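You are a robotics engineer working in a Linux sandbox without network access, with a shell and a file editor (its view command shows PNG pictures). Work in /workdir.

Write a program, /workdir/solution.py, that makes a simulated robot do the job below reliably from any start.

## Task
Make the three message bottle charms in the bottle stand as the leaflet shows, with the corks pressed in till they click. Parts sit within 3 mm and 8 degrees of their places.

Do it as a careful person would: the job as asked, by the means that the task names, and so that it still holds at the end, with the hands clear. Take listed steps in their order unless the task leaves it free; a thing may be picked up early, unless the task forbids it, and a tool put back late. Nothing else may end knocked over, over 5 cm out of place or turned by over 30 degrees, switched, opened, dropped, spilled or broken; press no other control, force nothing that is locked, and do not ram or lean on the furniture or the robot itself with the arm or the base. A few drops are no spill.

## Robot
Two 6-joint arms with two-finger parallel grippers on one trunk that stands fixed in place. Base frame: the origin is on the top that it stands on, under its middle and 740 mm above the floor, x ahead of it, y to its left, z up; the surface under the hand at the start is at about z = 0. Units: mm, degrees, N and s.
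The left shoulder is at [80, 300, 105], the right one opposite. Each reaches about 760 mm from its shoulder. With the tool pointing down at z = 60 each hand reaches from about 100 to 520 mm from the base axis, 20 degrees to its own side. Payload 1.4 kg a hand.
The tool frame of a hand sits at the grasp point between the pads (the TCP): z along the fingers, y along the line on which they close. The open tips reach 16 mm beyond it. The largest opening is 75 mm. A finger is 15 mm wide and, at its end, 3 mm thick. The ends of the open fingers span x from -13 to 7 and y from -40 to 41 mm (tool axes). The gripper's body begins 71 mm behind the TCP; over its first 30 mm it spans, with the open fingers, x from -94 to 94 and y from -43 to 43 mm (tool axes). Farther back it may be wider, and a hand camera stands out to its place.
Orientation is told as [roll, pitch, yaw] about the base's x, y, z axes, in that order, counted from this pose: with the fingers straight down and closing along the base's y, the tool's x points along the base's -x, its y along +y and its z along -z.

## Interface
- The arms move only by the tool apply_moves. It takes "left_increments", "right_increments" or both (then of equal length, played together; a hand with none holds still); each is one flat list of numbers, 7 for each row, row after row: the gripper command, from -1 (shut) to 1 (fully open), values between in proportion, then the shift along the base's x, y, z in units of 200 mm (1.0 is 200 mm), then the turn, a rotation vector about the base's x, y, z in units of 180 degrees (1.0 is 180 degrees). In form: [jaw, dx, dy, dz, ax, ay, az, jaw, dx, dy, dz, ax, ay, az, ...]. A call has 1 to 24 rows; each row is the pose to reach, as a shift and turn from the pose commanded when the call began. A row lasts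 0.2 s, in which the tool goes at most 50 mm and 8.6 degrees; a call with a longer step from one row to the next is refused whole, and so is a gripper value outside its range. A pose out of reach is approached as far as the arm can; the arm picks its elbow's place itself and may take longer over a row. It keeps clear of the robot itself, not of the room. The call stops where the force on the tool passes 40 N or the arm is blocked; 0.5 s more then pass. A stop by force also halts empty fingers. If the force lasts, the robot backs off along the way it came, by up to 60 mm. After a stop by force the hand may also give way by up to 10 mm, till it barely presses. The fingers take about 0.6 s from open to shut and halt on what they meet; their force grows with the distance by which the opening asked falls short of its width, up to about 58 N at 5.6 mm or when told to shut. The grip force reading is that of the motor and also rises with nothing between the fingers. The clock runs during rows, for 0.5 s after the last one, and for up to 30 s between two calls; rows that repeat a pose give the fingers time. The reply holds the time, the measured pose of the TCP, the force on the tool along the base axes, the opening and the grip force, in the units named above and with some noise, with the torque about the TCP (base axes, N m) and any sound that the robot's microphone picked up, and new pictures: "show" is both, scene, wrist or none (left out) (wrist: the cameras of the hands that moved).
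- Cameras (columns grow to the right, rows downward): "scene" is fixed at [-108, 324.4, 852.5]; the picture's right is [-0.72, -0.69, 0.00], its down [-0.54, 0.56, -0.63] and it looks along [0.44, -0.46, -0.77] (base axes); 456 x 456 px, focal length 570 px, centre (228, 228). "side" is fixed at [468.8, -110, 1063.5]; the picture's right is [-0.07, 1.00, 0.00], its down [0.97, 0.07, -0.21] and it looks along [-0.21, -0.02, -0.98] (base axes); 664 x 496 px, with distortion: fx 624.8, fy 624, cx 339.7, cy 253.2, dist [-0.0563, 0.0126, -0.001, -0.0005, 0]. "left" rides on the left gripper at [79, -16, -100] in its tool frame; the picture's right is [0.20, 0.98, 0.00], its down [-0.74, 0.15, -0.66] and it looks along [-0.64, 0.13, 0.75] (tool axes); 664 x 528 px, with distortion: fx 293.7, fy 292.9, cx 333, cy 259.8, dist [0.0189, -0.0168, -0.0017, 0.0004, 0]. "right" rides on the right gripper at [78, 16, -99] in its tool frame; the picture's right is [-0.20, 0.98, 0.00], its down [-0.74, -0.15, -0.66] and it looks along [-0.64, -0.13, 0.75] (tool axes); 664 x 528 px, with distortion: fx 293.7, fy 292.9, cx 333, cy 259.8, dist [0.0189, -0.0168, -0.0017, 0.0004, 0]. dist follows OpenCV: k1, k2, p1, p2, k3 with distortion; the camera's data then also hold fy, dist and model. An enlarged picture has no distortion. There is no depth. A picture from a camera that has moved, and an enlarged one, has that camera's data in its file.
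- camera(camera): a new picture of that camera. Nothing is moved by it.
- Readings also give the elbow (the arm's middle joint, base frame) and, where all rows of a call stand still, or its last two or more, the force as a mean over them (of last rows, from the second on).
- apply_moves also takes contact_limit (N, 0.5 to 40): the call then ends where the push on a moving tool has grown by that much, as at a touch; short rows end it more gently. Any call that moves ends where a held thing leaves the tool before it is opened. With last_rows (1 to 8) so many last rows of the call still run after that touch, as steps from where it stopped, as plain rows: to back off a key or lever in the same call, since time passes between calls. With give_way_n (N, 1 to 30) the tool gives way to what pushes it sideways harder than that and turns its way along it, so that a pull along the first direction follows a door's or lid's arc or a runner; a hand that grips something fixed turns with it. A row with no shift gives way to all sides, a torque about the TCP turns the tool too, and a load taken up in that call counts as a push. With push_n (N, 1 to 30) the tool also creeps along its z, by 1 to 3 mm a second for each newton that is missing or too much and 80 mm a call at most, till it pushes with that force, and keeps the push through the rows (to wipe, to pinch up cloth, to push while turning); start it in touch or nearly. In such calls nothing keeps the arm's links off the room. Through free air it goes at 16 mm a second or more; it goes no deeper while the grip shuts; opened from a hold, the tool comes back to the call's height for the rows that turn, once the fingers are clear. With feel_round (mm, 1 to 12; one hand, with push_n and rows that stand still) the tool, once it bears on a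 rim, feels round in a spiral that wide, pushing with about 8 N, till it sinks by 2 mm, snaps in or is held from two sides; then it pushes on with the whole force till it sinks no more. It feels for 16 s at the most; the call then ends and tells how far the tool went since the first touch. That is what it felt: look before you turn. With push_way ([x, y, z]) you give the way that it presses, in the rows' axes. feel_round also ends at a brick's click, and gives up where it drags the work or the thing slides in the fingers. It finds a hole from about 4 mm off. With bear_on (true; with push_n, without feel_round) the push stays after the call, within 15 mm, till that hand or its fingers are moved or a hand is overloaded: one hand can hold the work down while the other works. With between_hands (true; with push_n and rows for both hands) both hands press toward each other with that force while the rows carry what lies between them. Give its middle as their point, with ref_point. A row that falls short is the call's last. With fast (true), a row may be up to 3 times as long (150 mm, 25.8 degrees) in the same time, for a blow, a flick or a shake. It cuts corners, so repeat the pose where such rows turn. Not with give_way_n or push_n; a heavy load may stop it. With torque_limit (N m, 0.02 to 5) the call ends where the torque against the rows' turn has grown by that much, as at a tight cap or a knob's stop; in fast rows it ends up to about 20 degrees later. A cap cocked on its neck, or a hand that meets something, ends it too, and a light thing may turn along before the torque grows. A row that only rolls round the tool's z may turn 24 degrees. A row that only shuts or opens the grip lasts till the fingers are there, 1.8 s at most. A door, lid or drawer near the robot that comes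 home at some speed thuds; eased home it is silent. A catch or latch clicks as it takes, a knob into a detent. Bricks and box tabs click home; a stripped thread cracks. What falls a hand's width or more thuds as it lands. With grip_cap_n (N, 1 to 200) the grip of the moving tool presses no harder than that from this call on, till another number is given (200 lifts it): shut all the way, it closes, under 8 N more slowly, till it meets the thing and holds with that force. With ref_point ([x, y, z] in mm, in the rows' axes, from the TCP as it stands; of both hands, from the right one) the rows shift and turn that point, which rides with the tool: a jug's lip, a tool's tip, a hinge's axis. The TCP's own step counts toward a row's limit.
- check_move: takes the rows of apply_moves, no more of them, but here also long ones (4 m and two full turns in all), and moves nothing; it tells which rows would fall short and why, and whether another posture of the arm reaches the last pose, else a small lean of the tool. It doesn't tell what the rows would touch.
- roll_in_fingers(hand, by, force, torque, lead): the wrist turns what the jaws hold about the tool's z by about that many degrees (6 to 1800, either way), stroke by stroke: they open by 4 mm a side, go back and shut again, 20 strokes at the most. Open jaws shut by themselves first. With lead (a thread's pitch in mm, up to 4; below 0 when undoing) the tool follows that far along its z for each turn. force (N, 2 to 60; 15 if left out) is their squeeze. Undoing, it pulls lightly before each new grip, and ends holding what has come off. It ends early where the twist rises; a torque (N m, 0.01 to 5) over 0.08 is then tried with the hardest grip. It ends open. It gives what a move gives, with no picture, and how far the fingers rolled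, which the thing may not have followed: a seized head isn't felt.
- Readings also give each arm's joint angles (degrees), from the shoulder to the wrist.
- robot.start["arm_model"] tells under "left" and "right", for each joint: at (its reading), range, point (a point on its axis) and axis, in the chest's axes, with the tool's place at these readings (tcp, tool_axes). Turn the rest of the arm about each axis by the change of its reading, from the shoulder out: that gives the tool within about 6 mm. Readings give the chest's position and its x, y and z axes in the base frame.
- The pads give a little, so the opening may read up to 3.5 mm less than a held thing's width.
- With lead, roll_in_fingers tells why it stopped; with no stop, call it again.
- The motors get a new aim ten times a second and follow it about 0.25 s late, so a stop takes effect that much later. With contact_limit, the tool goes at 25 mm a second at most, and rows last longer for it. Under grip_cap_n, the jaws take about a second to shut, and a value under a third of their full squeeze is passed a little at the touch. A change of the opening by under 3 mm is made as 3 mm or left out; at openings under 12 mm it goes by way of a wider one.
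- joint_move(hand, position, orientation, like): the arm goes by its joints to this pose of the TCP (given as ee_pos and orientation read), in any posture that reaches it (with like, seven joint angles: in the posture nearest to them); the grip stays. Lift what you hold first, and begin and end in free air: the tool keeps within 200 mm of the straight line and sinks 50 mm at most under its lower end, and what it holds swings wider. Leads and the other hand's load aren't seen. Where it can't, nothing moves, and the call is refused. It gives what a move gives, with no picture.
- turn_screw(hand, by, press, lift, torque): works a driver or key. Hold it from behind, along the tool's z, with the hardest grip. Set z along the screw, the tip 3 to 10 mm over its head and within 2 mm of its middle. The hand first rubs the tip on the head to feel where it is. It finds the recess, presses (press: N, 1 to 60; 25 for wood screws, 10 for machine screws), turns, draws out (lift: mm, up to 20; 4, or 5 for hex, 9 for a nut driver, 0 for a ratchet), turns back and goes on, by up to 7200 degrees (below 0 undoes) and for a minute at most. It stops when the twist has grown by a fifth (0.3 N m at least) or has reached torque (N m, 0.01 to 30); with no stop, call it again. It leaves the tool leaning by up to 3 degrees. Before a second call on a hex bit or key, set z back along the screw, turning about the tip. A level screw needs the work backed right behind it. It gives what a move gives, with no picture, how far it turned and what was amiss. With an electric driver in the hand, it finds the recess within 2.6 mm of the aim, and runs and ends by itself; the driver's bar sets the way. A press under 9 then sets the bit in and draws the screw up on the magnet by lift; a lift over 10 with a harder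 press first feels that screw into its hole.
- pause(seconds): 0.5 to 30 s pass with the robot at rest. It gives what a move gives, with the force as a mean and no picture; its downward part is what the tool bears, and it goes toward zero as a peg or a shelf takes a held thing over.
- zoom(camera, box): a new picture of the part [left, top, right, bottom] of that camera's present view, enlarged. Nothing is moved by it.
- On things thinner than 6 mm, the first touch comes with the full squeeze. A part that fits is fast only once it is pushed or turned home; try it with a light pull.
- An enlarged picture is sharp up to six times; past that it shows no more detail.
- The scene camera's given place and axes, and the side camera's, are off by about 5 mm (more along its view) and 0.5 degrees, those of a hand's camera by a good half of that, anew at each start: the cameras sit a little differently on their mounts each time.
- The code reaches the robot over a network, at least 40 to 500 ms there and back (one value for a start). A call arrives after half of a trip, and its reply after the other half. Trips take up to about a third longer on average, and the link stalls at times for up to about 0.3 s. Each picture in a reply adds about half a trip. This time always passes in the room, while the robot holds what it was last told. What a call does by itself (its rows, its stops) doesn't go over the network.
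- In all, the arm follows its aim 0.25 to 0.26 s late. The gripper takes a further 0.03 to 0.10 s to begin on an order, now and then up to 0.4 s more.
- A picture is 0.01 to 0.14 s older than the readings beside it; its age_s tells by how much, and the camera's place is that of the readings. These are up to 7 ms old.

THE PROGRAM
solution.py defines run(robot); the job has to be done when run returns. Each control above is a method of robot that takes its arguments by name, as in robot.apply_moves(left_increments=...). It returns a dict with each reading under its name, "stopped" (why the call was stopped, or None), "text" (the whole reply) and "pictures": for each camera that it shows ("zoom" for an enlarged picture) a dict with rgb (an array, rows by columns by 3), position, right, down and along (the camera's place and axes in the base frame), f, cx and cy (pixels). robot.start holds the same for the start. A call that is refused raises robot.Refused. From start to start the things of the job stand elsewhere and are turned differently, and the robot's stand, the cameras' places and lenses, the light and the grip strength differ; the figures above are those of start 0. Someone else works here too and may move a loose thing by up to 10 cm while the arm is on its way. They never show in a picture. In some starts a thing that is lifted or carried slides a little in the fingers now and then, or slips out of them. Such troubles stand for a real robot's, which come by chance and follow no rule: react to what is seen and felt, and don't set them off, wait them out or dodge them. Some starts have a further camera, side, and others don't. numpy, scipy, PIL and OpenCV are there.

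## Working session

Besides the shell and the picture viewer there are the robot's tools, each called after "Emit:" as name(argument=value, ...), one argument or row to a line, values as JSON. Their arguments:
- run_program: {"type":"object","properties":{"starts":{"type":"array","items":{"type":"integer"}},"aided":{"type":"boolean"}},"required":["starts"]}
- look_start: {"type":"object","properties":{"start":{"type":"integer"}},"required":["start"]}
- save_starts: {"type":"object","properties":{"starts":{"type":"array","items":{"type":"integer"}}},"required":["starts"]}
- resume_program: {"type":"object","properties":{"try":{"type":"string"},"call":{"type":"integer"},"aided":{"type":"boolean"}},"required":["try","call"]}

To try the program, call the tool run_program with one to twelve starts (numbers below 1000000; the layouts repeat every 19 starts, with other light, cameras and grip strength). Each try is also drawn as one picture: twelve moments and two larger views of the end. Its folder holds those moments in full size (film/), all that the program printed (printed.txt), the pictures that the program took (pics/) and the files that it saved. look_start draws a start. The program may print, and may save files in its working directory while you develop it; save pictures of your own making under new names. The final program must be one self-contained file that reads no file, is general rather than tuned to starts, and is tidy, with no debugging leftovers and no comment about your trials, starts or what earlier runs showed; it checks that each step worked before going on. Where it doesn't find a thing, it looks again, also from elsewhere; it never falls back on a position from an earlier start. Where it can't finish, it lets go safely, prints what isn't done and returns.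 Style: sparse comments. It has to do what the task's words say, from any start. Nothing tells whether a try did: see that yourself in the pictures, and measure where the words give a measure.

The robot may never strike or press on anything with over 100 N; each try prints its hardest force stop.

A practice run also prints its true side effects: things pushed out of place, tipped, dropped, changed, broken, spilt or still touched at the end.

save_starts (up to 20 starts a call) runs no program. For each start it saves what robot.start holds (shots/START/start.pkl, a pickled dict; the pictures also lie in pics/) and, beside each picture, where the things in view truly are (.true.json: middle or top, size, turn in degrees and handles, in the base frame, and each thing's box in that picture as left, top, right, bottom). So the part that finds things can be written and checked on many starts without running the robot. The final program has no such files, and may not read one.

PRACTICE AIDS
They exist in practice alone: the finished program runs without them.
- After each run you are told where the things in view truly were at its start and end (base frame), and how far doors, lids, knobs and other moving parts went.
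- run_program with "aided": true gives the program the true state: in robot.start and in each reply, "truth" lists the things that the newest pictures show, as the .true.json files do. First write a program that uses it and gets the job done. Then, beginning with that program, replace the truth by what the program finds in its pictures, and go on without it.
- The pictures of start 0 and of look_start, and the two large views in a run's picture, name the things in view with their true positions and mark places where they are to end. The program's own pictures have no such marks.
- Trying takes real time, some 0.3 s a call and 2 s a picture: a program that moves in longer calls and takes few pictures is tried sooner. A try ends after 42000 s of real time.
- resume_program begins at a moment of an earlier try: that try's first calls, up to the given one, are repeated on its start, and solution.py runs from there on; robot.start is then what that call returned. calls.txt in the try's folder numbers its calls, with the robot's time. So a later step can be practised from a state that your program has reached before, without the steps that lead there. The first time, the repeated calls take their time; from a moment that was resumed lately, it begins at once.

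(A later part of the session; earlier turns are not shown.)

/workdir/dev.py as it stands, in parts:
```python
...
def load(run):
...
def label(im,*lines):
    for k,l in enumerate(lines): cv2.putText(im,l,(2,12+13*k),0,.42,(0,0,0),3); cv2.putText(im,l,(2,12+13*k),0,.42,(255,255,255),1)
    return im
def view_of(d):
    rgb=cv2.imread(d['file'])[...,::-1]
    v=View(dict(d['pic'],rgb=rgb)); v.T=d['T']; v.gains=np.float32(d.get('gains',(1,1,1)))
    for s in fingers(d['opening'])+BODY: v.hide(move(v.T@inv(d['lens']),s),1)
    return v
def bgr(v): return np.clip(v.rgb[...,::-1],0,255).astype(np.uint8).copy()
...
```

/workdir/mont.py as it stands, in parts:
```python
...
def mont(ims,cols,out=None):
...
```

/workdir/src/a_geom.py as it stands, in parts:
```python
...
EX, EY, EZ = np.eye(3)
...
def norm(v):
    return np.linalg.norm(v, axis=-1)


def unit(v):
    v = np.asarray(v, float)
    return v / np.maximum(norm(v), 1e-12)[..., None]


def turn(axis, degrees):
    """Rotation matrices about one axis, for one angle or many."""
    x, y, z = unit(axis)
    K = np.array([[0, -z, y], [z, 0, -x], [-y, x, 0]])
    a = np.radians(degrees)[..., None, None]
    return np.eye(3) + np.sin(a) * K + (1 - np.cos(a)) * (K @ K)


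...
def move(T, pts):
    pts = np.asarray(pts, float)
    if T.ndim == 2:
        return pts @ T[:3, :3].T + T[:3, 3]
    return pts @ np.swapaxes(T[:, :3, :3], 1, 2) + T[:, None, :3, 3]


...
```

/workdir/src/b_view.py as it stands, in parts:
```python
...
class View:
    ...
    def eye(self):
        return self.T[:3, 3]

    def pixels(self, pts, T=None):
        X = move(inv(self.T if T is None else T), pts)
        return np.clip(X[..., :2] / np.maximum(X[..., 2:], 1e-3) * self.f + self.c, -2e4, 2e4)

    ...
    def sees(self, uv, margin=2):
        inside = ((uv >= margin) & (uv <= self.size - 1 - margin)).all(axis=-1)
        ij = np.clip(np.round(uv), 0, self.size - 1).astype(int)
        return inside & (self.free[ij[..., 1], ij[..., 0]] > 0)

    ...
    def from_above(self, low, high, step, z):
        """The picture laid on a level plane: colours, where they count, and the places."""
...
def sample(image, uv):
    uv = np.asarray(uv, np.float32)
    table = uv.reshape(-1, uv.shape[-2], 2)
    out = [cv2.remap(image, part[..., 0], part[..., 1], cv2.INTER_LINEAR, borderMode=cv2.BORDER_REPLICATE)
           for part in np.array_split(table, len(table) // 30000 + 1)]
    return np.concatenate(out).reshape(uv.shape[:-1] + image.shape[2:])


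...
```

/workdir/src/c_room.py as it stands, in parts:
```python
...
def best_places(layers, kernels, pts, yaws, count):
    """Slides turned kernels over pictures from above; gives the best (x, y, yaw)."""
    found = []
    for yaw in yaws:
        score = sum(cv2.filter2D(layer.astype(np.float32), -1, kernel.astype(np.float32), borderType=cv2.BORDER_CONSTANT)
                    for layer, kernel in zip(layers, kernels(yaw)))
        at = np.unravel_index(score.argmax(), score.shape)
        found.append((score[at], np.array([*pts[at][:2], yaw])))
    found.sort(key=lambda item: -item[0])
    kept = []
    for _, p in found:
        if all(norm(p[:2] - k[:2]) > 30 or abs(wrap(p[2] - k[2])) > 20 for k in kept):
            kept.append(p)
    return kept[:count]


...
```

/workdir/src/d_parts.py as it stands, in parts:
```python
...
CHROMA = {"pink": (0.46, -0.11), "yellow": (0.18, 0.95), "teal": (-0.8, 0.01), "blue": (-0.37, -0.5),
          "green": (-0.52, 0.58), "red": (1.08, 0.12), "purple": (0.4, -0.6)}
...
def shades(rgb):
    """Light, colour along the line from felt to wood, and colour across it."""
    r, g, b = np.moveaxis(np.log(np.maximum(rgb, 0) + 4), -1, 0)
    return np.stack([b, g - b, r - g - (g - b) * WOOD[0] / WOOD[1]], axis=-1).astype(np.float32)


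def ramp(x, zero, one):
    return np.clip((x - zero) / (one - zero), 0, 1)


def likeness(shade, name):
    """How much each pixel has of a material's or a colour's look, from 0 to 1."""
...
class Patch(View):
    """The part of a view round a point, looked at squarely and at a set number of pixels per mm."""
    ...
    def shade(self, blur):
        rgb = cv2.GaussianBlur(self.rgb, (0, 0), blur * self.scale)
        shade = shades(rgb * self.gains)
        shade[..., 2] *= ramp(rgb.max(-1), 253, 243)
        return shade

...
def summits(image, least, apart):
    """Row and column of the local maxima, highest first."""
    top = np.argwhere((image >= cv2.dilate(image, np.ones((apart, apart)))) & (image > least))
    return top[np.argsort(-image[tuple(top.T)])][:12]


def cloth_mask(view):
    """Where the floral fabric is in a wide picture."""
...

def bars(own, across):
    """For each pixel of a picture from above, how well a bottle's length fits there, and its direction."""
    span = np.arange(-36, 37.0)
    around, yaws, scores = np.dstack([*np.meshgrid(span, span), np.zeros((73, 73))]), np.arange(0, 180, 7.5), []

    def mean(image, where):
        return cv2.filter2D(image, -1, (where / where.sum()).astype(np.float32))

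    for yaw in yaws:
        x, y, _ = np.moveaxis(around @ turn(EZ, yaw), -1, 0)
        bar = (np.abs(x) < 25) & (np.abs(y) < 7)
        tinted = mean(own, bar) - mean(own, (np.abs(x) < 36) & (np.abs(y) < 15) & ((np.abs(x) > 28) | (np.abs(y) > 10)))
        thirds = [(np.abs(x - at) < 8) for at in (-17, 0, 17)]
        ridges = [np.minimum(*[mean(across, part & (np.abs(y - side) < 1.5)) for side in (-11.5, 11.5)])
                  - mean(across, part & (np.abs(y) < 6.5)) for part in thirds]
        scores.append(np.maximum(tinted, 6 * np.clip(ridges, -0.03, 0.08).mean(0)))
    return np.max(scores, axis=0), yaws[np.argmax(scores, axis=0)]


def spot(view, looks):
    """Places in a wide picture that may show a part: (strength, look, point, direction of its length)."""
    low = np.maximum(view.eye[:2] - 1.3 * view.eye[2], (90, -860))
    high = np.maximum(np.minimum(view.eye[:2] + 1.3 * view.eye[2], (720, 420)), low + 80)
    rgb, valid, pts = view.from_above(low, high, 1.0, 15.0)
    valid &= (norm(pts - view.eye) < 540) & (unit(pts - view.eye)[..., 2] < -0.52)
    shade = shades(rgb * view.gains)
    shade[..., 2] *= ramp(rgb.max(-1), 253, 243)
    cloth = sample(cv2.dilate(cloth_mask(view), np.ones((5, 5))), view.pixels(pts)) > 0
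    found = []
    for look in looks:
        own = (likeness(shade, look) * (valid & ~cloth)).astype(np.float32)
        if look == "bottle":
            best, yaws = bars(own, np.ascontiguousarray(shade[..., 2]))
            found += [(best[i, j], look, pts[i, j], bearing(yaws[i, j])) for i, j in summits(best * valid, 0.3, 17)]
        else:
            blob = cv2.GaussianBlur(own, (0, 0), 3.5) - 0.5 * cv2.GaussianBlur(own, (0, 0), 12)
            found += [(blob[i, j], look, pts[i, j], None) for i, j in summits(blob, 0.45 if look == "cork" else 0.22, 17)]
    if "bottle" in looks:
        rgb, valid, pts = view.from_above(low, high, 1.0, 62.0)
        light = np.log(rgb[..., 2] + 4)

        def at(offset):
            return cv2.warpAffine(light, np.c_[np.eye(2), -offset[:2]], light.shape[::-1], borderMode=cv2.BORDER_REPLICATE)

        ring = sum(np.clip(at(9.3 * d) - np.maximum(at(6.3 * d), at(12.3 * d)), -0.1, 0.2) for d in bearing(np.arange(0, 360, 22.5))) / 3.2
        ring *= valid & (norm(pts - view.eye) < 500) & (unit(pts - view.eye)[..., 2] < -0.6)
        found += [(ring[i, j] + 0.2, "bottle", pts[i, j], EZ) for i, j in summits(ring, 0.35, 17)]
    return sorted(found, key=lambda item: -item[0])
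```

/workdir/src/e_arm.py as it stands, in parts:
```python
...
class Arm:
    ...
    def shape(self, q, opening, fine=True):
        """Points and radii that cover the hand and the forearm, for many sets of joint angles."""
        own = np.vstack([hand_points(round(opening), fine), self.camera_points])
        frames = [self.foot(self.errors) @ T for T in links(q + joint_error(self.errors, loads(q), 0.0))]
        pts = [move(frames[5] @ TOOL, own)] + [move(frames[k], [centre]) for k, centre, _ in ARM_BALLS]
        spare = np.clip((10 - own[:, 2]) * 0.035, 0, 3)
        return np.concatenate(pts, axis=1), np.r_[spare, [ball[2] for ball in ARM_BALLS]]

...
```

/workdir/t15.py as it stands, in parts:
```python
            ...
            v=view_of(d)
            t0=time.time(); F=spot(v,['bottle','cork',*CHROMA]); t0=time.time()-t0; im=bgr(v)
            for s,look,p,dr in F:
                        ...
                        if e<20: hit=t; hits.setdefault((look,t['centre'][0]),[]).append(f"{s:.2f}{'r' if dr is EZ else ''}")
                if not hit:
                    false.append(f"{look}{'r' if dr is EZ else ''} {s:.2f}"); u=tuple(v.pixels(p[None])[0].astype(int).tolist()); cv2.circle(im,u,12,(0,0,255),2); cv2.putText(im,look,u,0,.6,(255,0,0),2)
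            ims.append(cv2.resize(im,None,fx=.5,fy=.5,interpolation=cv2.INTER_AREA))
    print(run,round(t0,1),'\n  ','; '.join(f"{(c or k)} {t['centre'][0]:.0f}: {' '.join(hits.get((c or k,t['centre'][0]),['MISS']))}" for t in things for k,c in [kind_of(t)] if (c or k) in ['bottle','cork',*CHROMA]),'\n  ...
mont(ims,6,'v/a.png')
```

View /workdir/v/a.png

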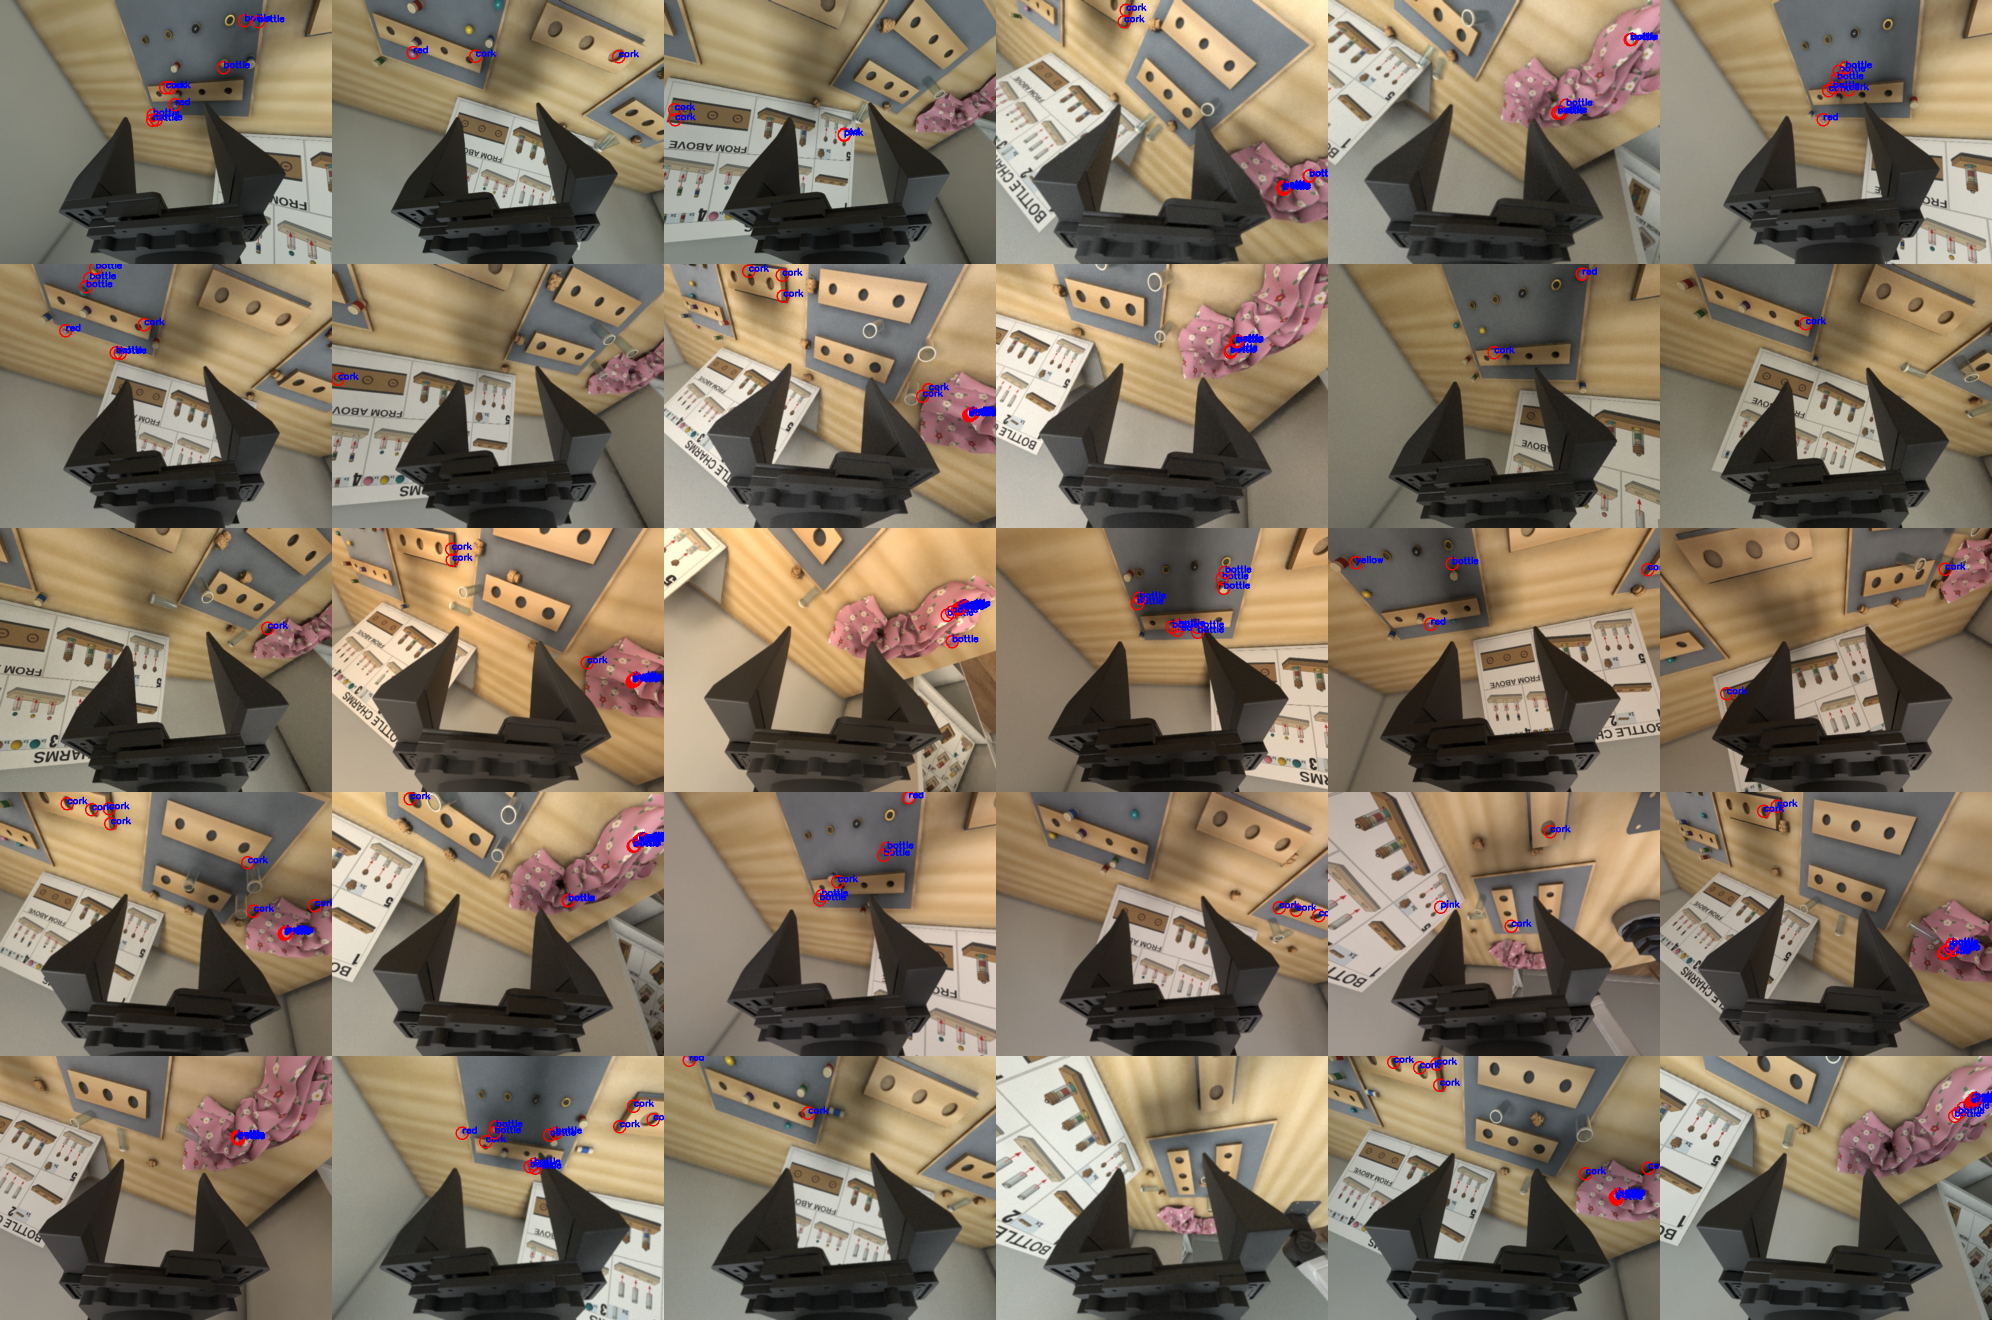

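```bash
cd /workdir; cat > t17.py <<'E'
from t13 import *
ims=[]
for run,c in (('009_start33',349),('008_start13',382)):
    V=load(run); G=V[-1].get('G',np.eye(4))
    t=[t for t in V[-1]['things'] if t['name']=='charm bottle' and abs(t['centre'][0]-c)<3][0]; p=move(G,t['centre'])
    for d in V:
        v=view_of(d)
        if v.sees(v.pixels(p[None]),10)[0] and norm(p-v.eye)<430 and (d['tag'] in('survey','close','part')):
            pa=Patch(v,p,50,2.5); sh=pa.shade(.4)
            a=label(bgr(pa),d['tag']); b=np.clip(128+sh[...,2]*300,0,255).astype(np.uint8)
            ims+=[a,np.dstack([b]*3)]
mont(ims[:24],8,'v/a.png'); print(len(ims))
E
python3 t17.py
```

```text
16
```

View /workdir/v/a.png

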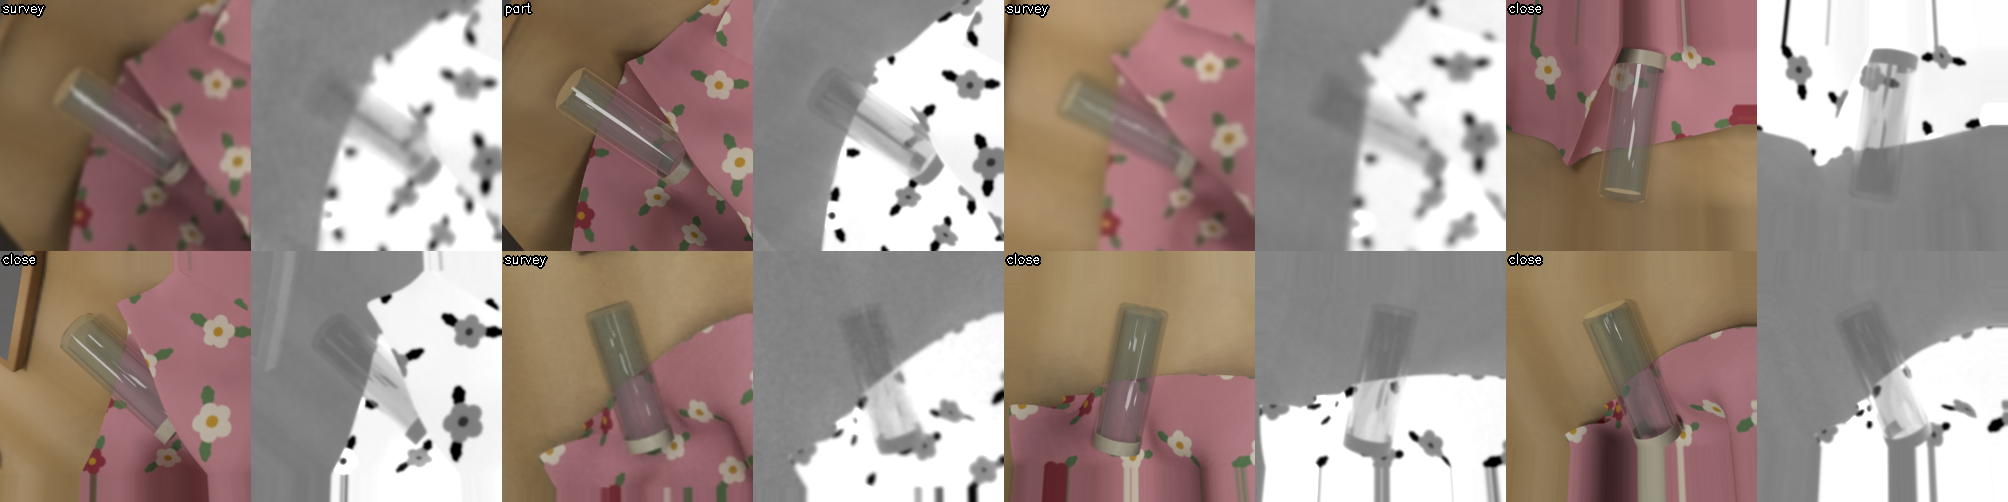

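```bash
cd /workdir; python3 - <<'E'
s=open('src/d_parts.py').read()
a=s.index('def bars(own'); b=s.index('    found = []\n    for look in looks')
s=s[:a]+'''def bars(own, across):
    """For each pixel of a picture from above, how well a lying bottle fits there, and its direction."""
    span, size = np.arange(-36, 37.0, 2), own.shape[::-1]
    around, yaws, scores = np.dstack([*np.meshgrid(span, span), np.zeros((37, 37))]), np.arange(0, 180, 7.5), []
    own, across = (cv2.resize(image, None, fx=0.5, fy=0.5, interpolation=cv2.INTER_AREA) for image in (own, across))

    def mean(image, where):
        return cv2.filter2D(image, -1, (where / where.sum()).astype(np.float32))

    for yaw in yaws:
        x, y, _ = np.moveaxis(around @ turn(EZ, yaw), -1, 0)
        beside = (np.abs(x) < 36) & (np.abs(y) < 15) & ((np.abs(x) > 28) | (np.abs(y) > 10))
        tinted, dips = mean(own, (np.abs(x) < 25) & (np.abs(y) < 7)) - mean(own, beside), []
        for third in [np.abs(x - at) < 8 for at in (-17, 0, 17)]:
            glass = mean(across, third & (np.abs(y) < 6.5))
            flank = np.minimum(*[mean(across, third & (np.abs(y - side) < 1.5)) for side in (-11.5, 11.5)])
            dips.append(np.tanh((flank - glass) / 0.06) * ramp(glass, 0.5, 0.4) * ramp(glass, -0.17, -0.12))
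        scores.append(np.maximum(tinted, 0.3 * (np.mean(dips, axis=0) + np.min(dips, axis=0))))
    return cv2.resize(np.max(scores, axis=0), size), cv2.resize(yaws[np.argmax(scores, axis=0)], size, interpolation=cv2.INTER_NEAREST)


def spot(view, looks, middle, half):
    """Places round a point of a wide picture that may show a part: (strength, look, point, direction of its length)."""
    low = np.maximum(middle[:2] - half, (90, -860))
    high = np.maximum(np.minimum(middle[:2] + half, (720, 420)), low + 80)
    rgb, valid, pts = view.from_above(low, high, 1.0, 15.0)
    valid &= (norm(pts - view.eye) < 540) & (unit(pts - view.eye)[..., 2] < -0.52)
    shade = shades(rgb * view.gains)
    shade[..., 2] *= ramp(rgb.max(-1), 253, 243)
    cloth = sample(cv2.dilate(cloth_mask(view), np.ones((5, 5))), view.pixels(pts)) > 0
'''+s[b:]
s=s.replace('''    return top[np.argsort(-image[tuple(top.T)])][:12]
''','''    kept = []
    for at in top[np.argsort(-image[tuple(top.T)])][:200]:
        if all(norm(at - other) > apart * 0.7 for other in kept):
            kept.append(at)
    return kept[:12]
''')
open('src/d_parts.py','w').write(s)
E
sed -i "s/spot(v,\['bottle','cork',\*CHROMA\])/spot(v,['bottle','cork',*CHROMA],v.eye,420)/" t15.py; python3 t15.py | sed 's/; [a-z]* [0-9]*: [0-9. ]*;/;/g' | cut -c1-700
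```

```text
009_start29 2.1 
   purple 367: 0.58 0.66; pink 399: 0.81 0.81; bottle 471: 0.68 0.53 0.52 0.49 0.47 0.47 0.63; green 447: 0.67 0.75; bottle 321: 0.61 0.42 1.20r 1.18r; red 309: 0.55 0.64; cork 419: 0.81 0.77 0.76 0.74; cork 263: 0.71 0.72 
   false cork 0.48, cork 0.48, bottle 0.35, red 0.33, red 0.37, cork 0.70, cork 0.61, bottle 0.60, red 0.29, pink 0.28, red 0.24, cork 0.69, cork 0.69, bottle 0.59, bottle 0.58, bottle 0.58, bottle 0.58, bottle 0.56, bottle 0.56, bottle 0.55, bottle 0.55, bottle 0.53, bottle 0.52, bottle 0.51, bottle 0.60, bottle 0.59, bottle 0.59, bottle 0.59, bottle 0.58, bottle 0.58, bottle 0.58, bottle 0.57, bottle 0.57, bottle 0.57, bottle 0.57
009_start30 2.0 
   purple 367: 0.56 0.65; bottle 296: 1.16r 0.67 1.20r; blue 410: 0.60 0.72; bottle 306: 0.61 0.48 1.20r 1.20r; bottle 383: 0.49 1.20r 1.19r; red 383: 0.62 0.67 0.74; cork 458: 0.80 0.79 0.77 0.76; cork 255: 0.71 0.72 
   false cork 0.48, cork 0.46, bottle 0.39, red 0.32, bottle 0.40, red 0.36, cork 0.75, cork 0.67, cork 0.63, cork 0.67, cork 0.65, bottle 0.60, bottle 0.59, bottle 0.59, bottle 0.59, bottle 0.59, cork 0.57, bottle 0.57, cork 0.56, bottle 0.55, cork 0.53, bottle 0.52, bottle 0.50, bottle 0.49, bottle 0.48, bottle 0.48, cork 0.47, bottle 0.59, bottle 0.59, bottle 0.59, bottle 0.58, bottle 0.58, bottle 0.57, bottle 0.57, bottle 0.57, bottle 0.57, bottle 0.57, bottle 0.57, bottle 0.56
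009_start37 1.8 
   purple 317: 0.56 0.65; pink 202: 0.77; bottle 382: 0.57; green 375: 0.62 0.72; bottle 274: 1.18r 0.43 0.35 1.20r 1.11r; red 319: 0.71 0.76; cork 205: 0.73 0.65; cork 359: 0.66 0.76 0.76 0.75 
   false cork 0.48, red 0.36, cork 0.67, cork 0.62, bottle 0.53, red 0.25, bottle 0.60, bottle 0.59, bottle 0.59, bottle 0.59, bottle 0.59, bottle 0.58, cork 0.54, bottle 0.53, bottle 0.52, bottle 0.52, bottle 0.50, bottle 0.49, cork 0.48, cork 0.47, bottle 0.60, bottle 0.60, bottle 0.59, bottle 0.59, bottle 0.58, bottle 0.58, bottle 0.58, bottle 0.57, bottle 0.57, bottle 0.56, bottle 0.54, bottle 0.54
009_start26 1.9 
   purple 419: 0.58 0.62; bottle 382: 1.15r 0.54 0.35 0.99r 1.20r; blue 447: 0.62 0.69; bottle 348: 0.33 0.32 1.20r 1.20r; green 351: 0.55 0.48; bottle 405: 0.57 0.54 0.86r 1.20r; red 302: 0.59 0.74; cork 468: 0.75 0.75 0.77; cork 482: 0.75 0.77 0.79 
   false bottle 0.35, bottle 0.32, red 0.31, bottle 0.36, red 0.35, bottle 0.33, yellow 0.23, cork 0.62, red 0.50, bottle 0.31, cork 0.67, cork 0.66, cork 0.65, cork 0.64, bottle 0.60, bottle 0.59, bottle 0.59, bottle 0.57, bottle 0.57, bottle 0.56, bottle 0.56, bottle 0.55, bottle 0.53, bottle 0.53, cork 0.52, cork 0.51, bottle 0.51, bottle 0.51, cork 0.47, cork 0.47, bottle 0.60, bottle 0.59, bottle 0.59, bottle 0.59, bottle 0.59, bottle 0.59, bottle 0.59, bottle 0.58, bottle 0.58, bottle 0.58, bottle 0.58, bottle 0.58, cork 0.50
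009_start33 1.7 
   purple 317: 0.53 0.62; pink 192: 0.73; bottle 374: 0.57 0.53 0.52 0.85r 0.57 0.77r 0.57 0.61; green 351: 0.66; teal 257: 0.73 0.73; cork 340: 0.77 0.76 0.76 0.78; cork 238: 0.61 0.78 0.72 
   false cork 0.47, red 0.30, cork 0.57, cork 0.55, cork 0.53, cork 0.52, bottle 0.32, pink 0.31, cork 0.71, cork 0.63, bottle 0.58, bottle 0.58, bottle 0.58, bottle 0.56, bottle 0.55, bottle 0.54, bottle 0.54, bottle 0.53, bottle 0.52, cork 0.51, bottle 0.59, bottle 0.59, bottle 0.59, bottle 0.58, bottle 0.57, bottle 0.57, bottle 0.57, bottle 0.56, bottle 0.56, bottle 0.56
009_start34 1.7 
   purple 417: 0.53 0.62; bottle 329: 1.20r; blue 394: 0.74 0.75 0.69; bottle 339: 1.20r; green 370: 0.56 0.50; teal 454: 0.74 0.75; cork 483: 0.74 0.76; cork 345: 0.64 0.80 
   false cork 0.52, cork 0.48, cork 0.48, cork 0.47, red 0.34, red 0.31, cork 0.65, cork 0.64, cork 0.63, bottle 0.60, bottle 0.60, bottle 0.59, cork 0.57, bottle 0.57, bottle 0.56, cork 0.55, bottle 0.55, bottle 0.55, bottle 0.55, bottle 0.55, bottle 0.52, bottle 0.52, bottle 0.51, cork 0.48, bottle 0.60, bottle 0.59, bottle 0.59, bottle 0.59, bottle 0.59, bottle 0.59, bottle 0.58, bottle 0.58, bottle 0.58, bottle 0.58, bottle 0.58, bottle 0.58
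```

```bash
cd /workdir; python3 - <<'E'
s=open('src/d_parts.py').read()
a=s.index('def bars(own'); b=s.index('def spot(view')
s=s[:a]+'''def bars(glass, cloth):
    """For each pixel of a picture from above, how well a lying bottle fits there, and its direction."""
    span, size = np.arange(-36, 37.0, 2), glass.shape[::-1]
    around, yaws, scores = np.dstack([*np.meshgrid(span, span), np.zeros((37, 37))]), np.arange(0, 180, 7.5), []
    glass, maybe = (cv2.resize(image.astype(np.float32), None, fx=0.5, fy=0.5, interpolation=cv2.INTER_AREA)
                    for image in (glass, glass + 0.25 * cloth))
    for yaw in yaws:
        x, y, _ = np.abs(np.moveaxis(around @ turn(EZ, yaw), -1, 0))
        bar, beside = (x < 25) & (y < 7), (x < 36) & (y < 15) & ((x > 28) | (y > 10))
        scores.append(cv2.filter2D(maybe, -1, np.float32(bar / bar.sum())) - cv2.filter2D(glass, -1, np.float32(beside / beside.sum())))
    return cv2.resize(np.max(scores, axis=0), size), cv2.resize(yaws[np.argmax(scores, axis=0)], size, interpolation=cv2.INTER_NEAREST)


'''+s[b:]
s=s.replace('bars(own, np.ascontiguousarray(shade[..., 2]))','bars(own, cloth)')
s=s.replace('''        own = (likeness(shade, look) * (valid & ~cloth)).astype(np.float32)
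''','''        own = (likeness(shade, look) * (valid & ~cloth)).astype(np.float32)
''')
open('src/d_parts.py','w').write(s)
E
python3 - <<'E'
s=open('/workdir/t15.py').read()
s=s.replace("in ['bottle','cork',*CHROMA])","=='bottle')").replace("if not hit:","if not hit and look=='bottle':")
exec(s)
E
```

```text
009_start29 0.8 
   bottle 454: 0.68 0.53 0.52 0.49 0.47 0.47 0.53 0.43 0.49 0.48; bottle 471: 0.68 0.53 0.52 0.49 0.47 0.47 0.46 0.63; bottle 321: 0.61 0.42 1.20r 1.18r 0.33 0.32 
   false bottle 0.67, bottle 0.34, bottle 0.34
009_start30 0.8 
   bottle 296: 1.16r 0.67 1.20r; bottle 306: 0.61 0.48 1.20r 1.20r; bottle 383: 0.30 1.20r 1.19r 
   false bottle 0.31
009_start37 0.8 
   bottle 335: 0.54 0.54 0.60; bottle 382: 0.57 0.48; bottle 274: 1.18r 0.43 0.35 1.20r 1.11r 0.47 0.42 
   false bottle 0.60
009_start26 0.8 
   bottle 382: 1.15r 0.54 0.35 0.99r 1.20r 0.41; bottle 348: 0.33 0.32 1.20r 1.20r; bottle 405: 0.54 0.39 0.39 0.86r 0.34 1.20r 0.30 
   false bottle 0.39
009_start33 0.7 
   bottle 417: 0.53 0.59 0.59 0.64; bottle 374: 0.57 0.53 0.52 0.85r 0.57 0.77r 0.57 0.41 0.61; bottle 349: 0.36 
   false bottle 0.32
009_start34 0.7 
   bottle 329: 1.20r; bottle 339: 1.20r 0.30; bottle 518: 0.54 0.51 0.54 
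   false 
```

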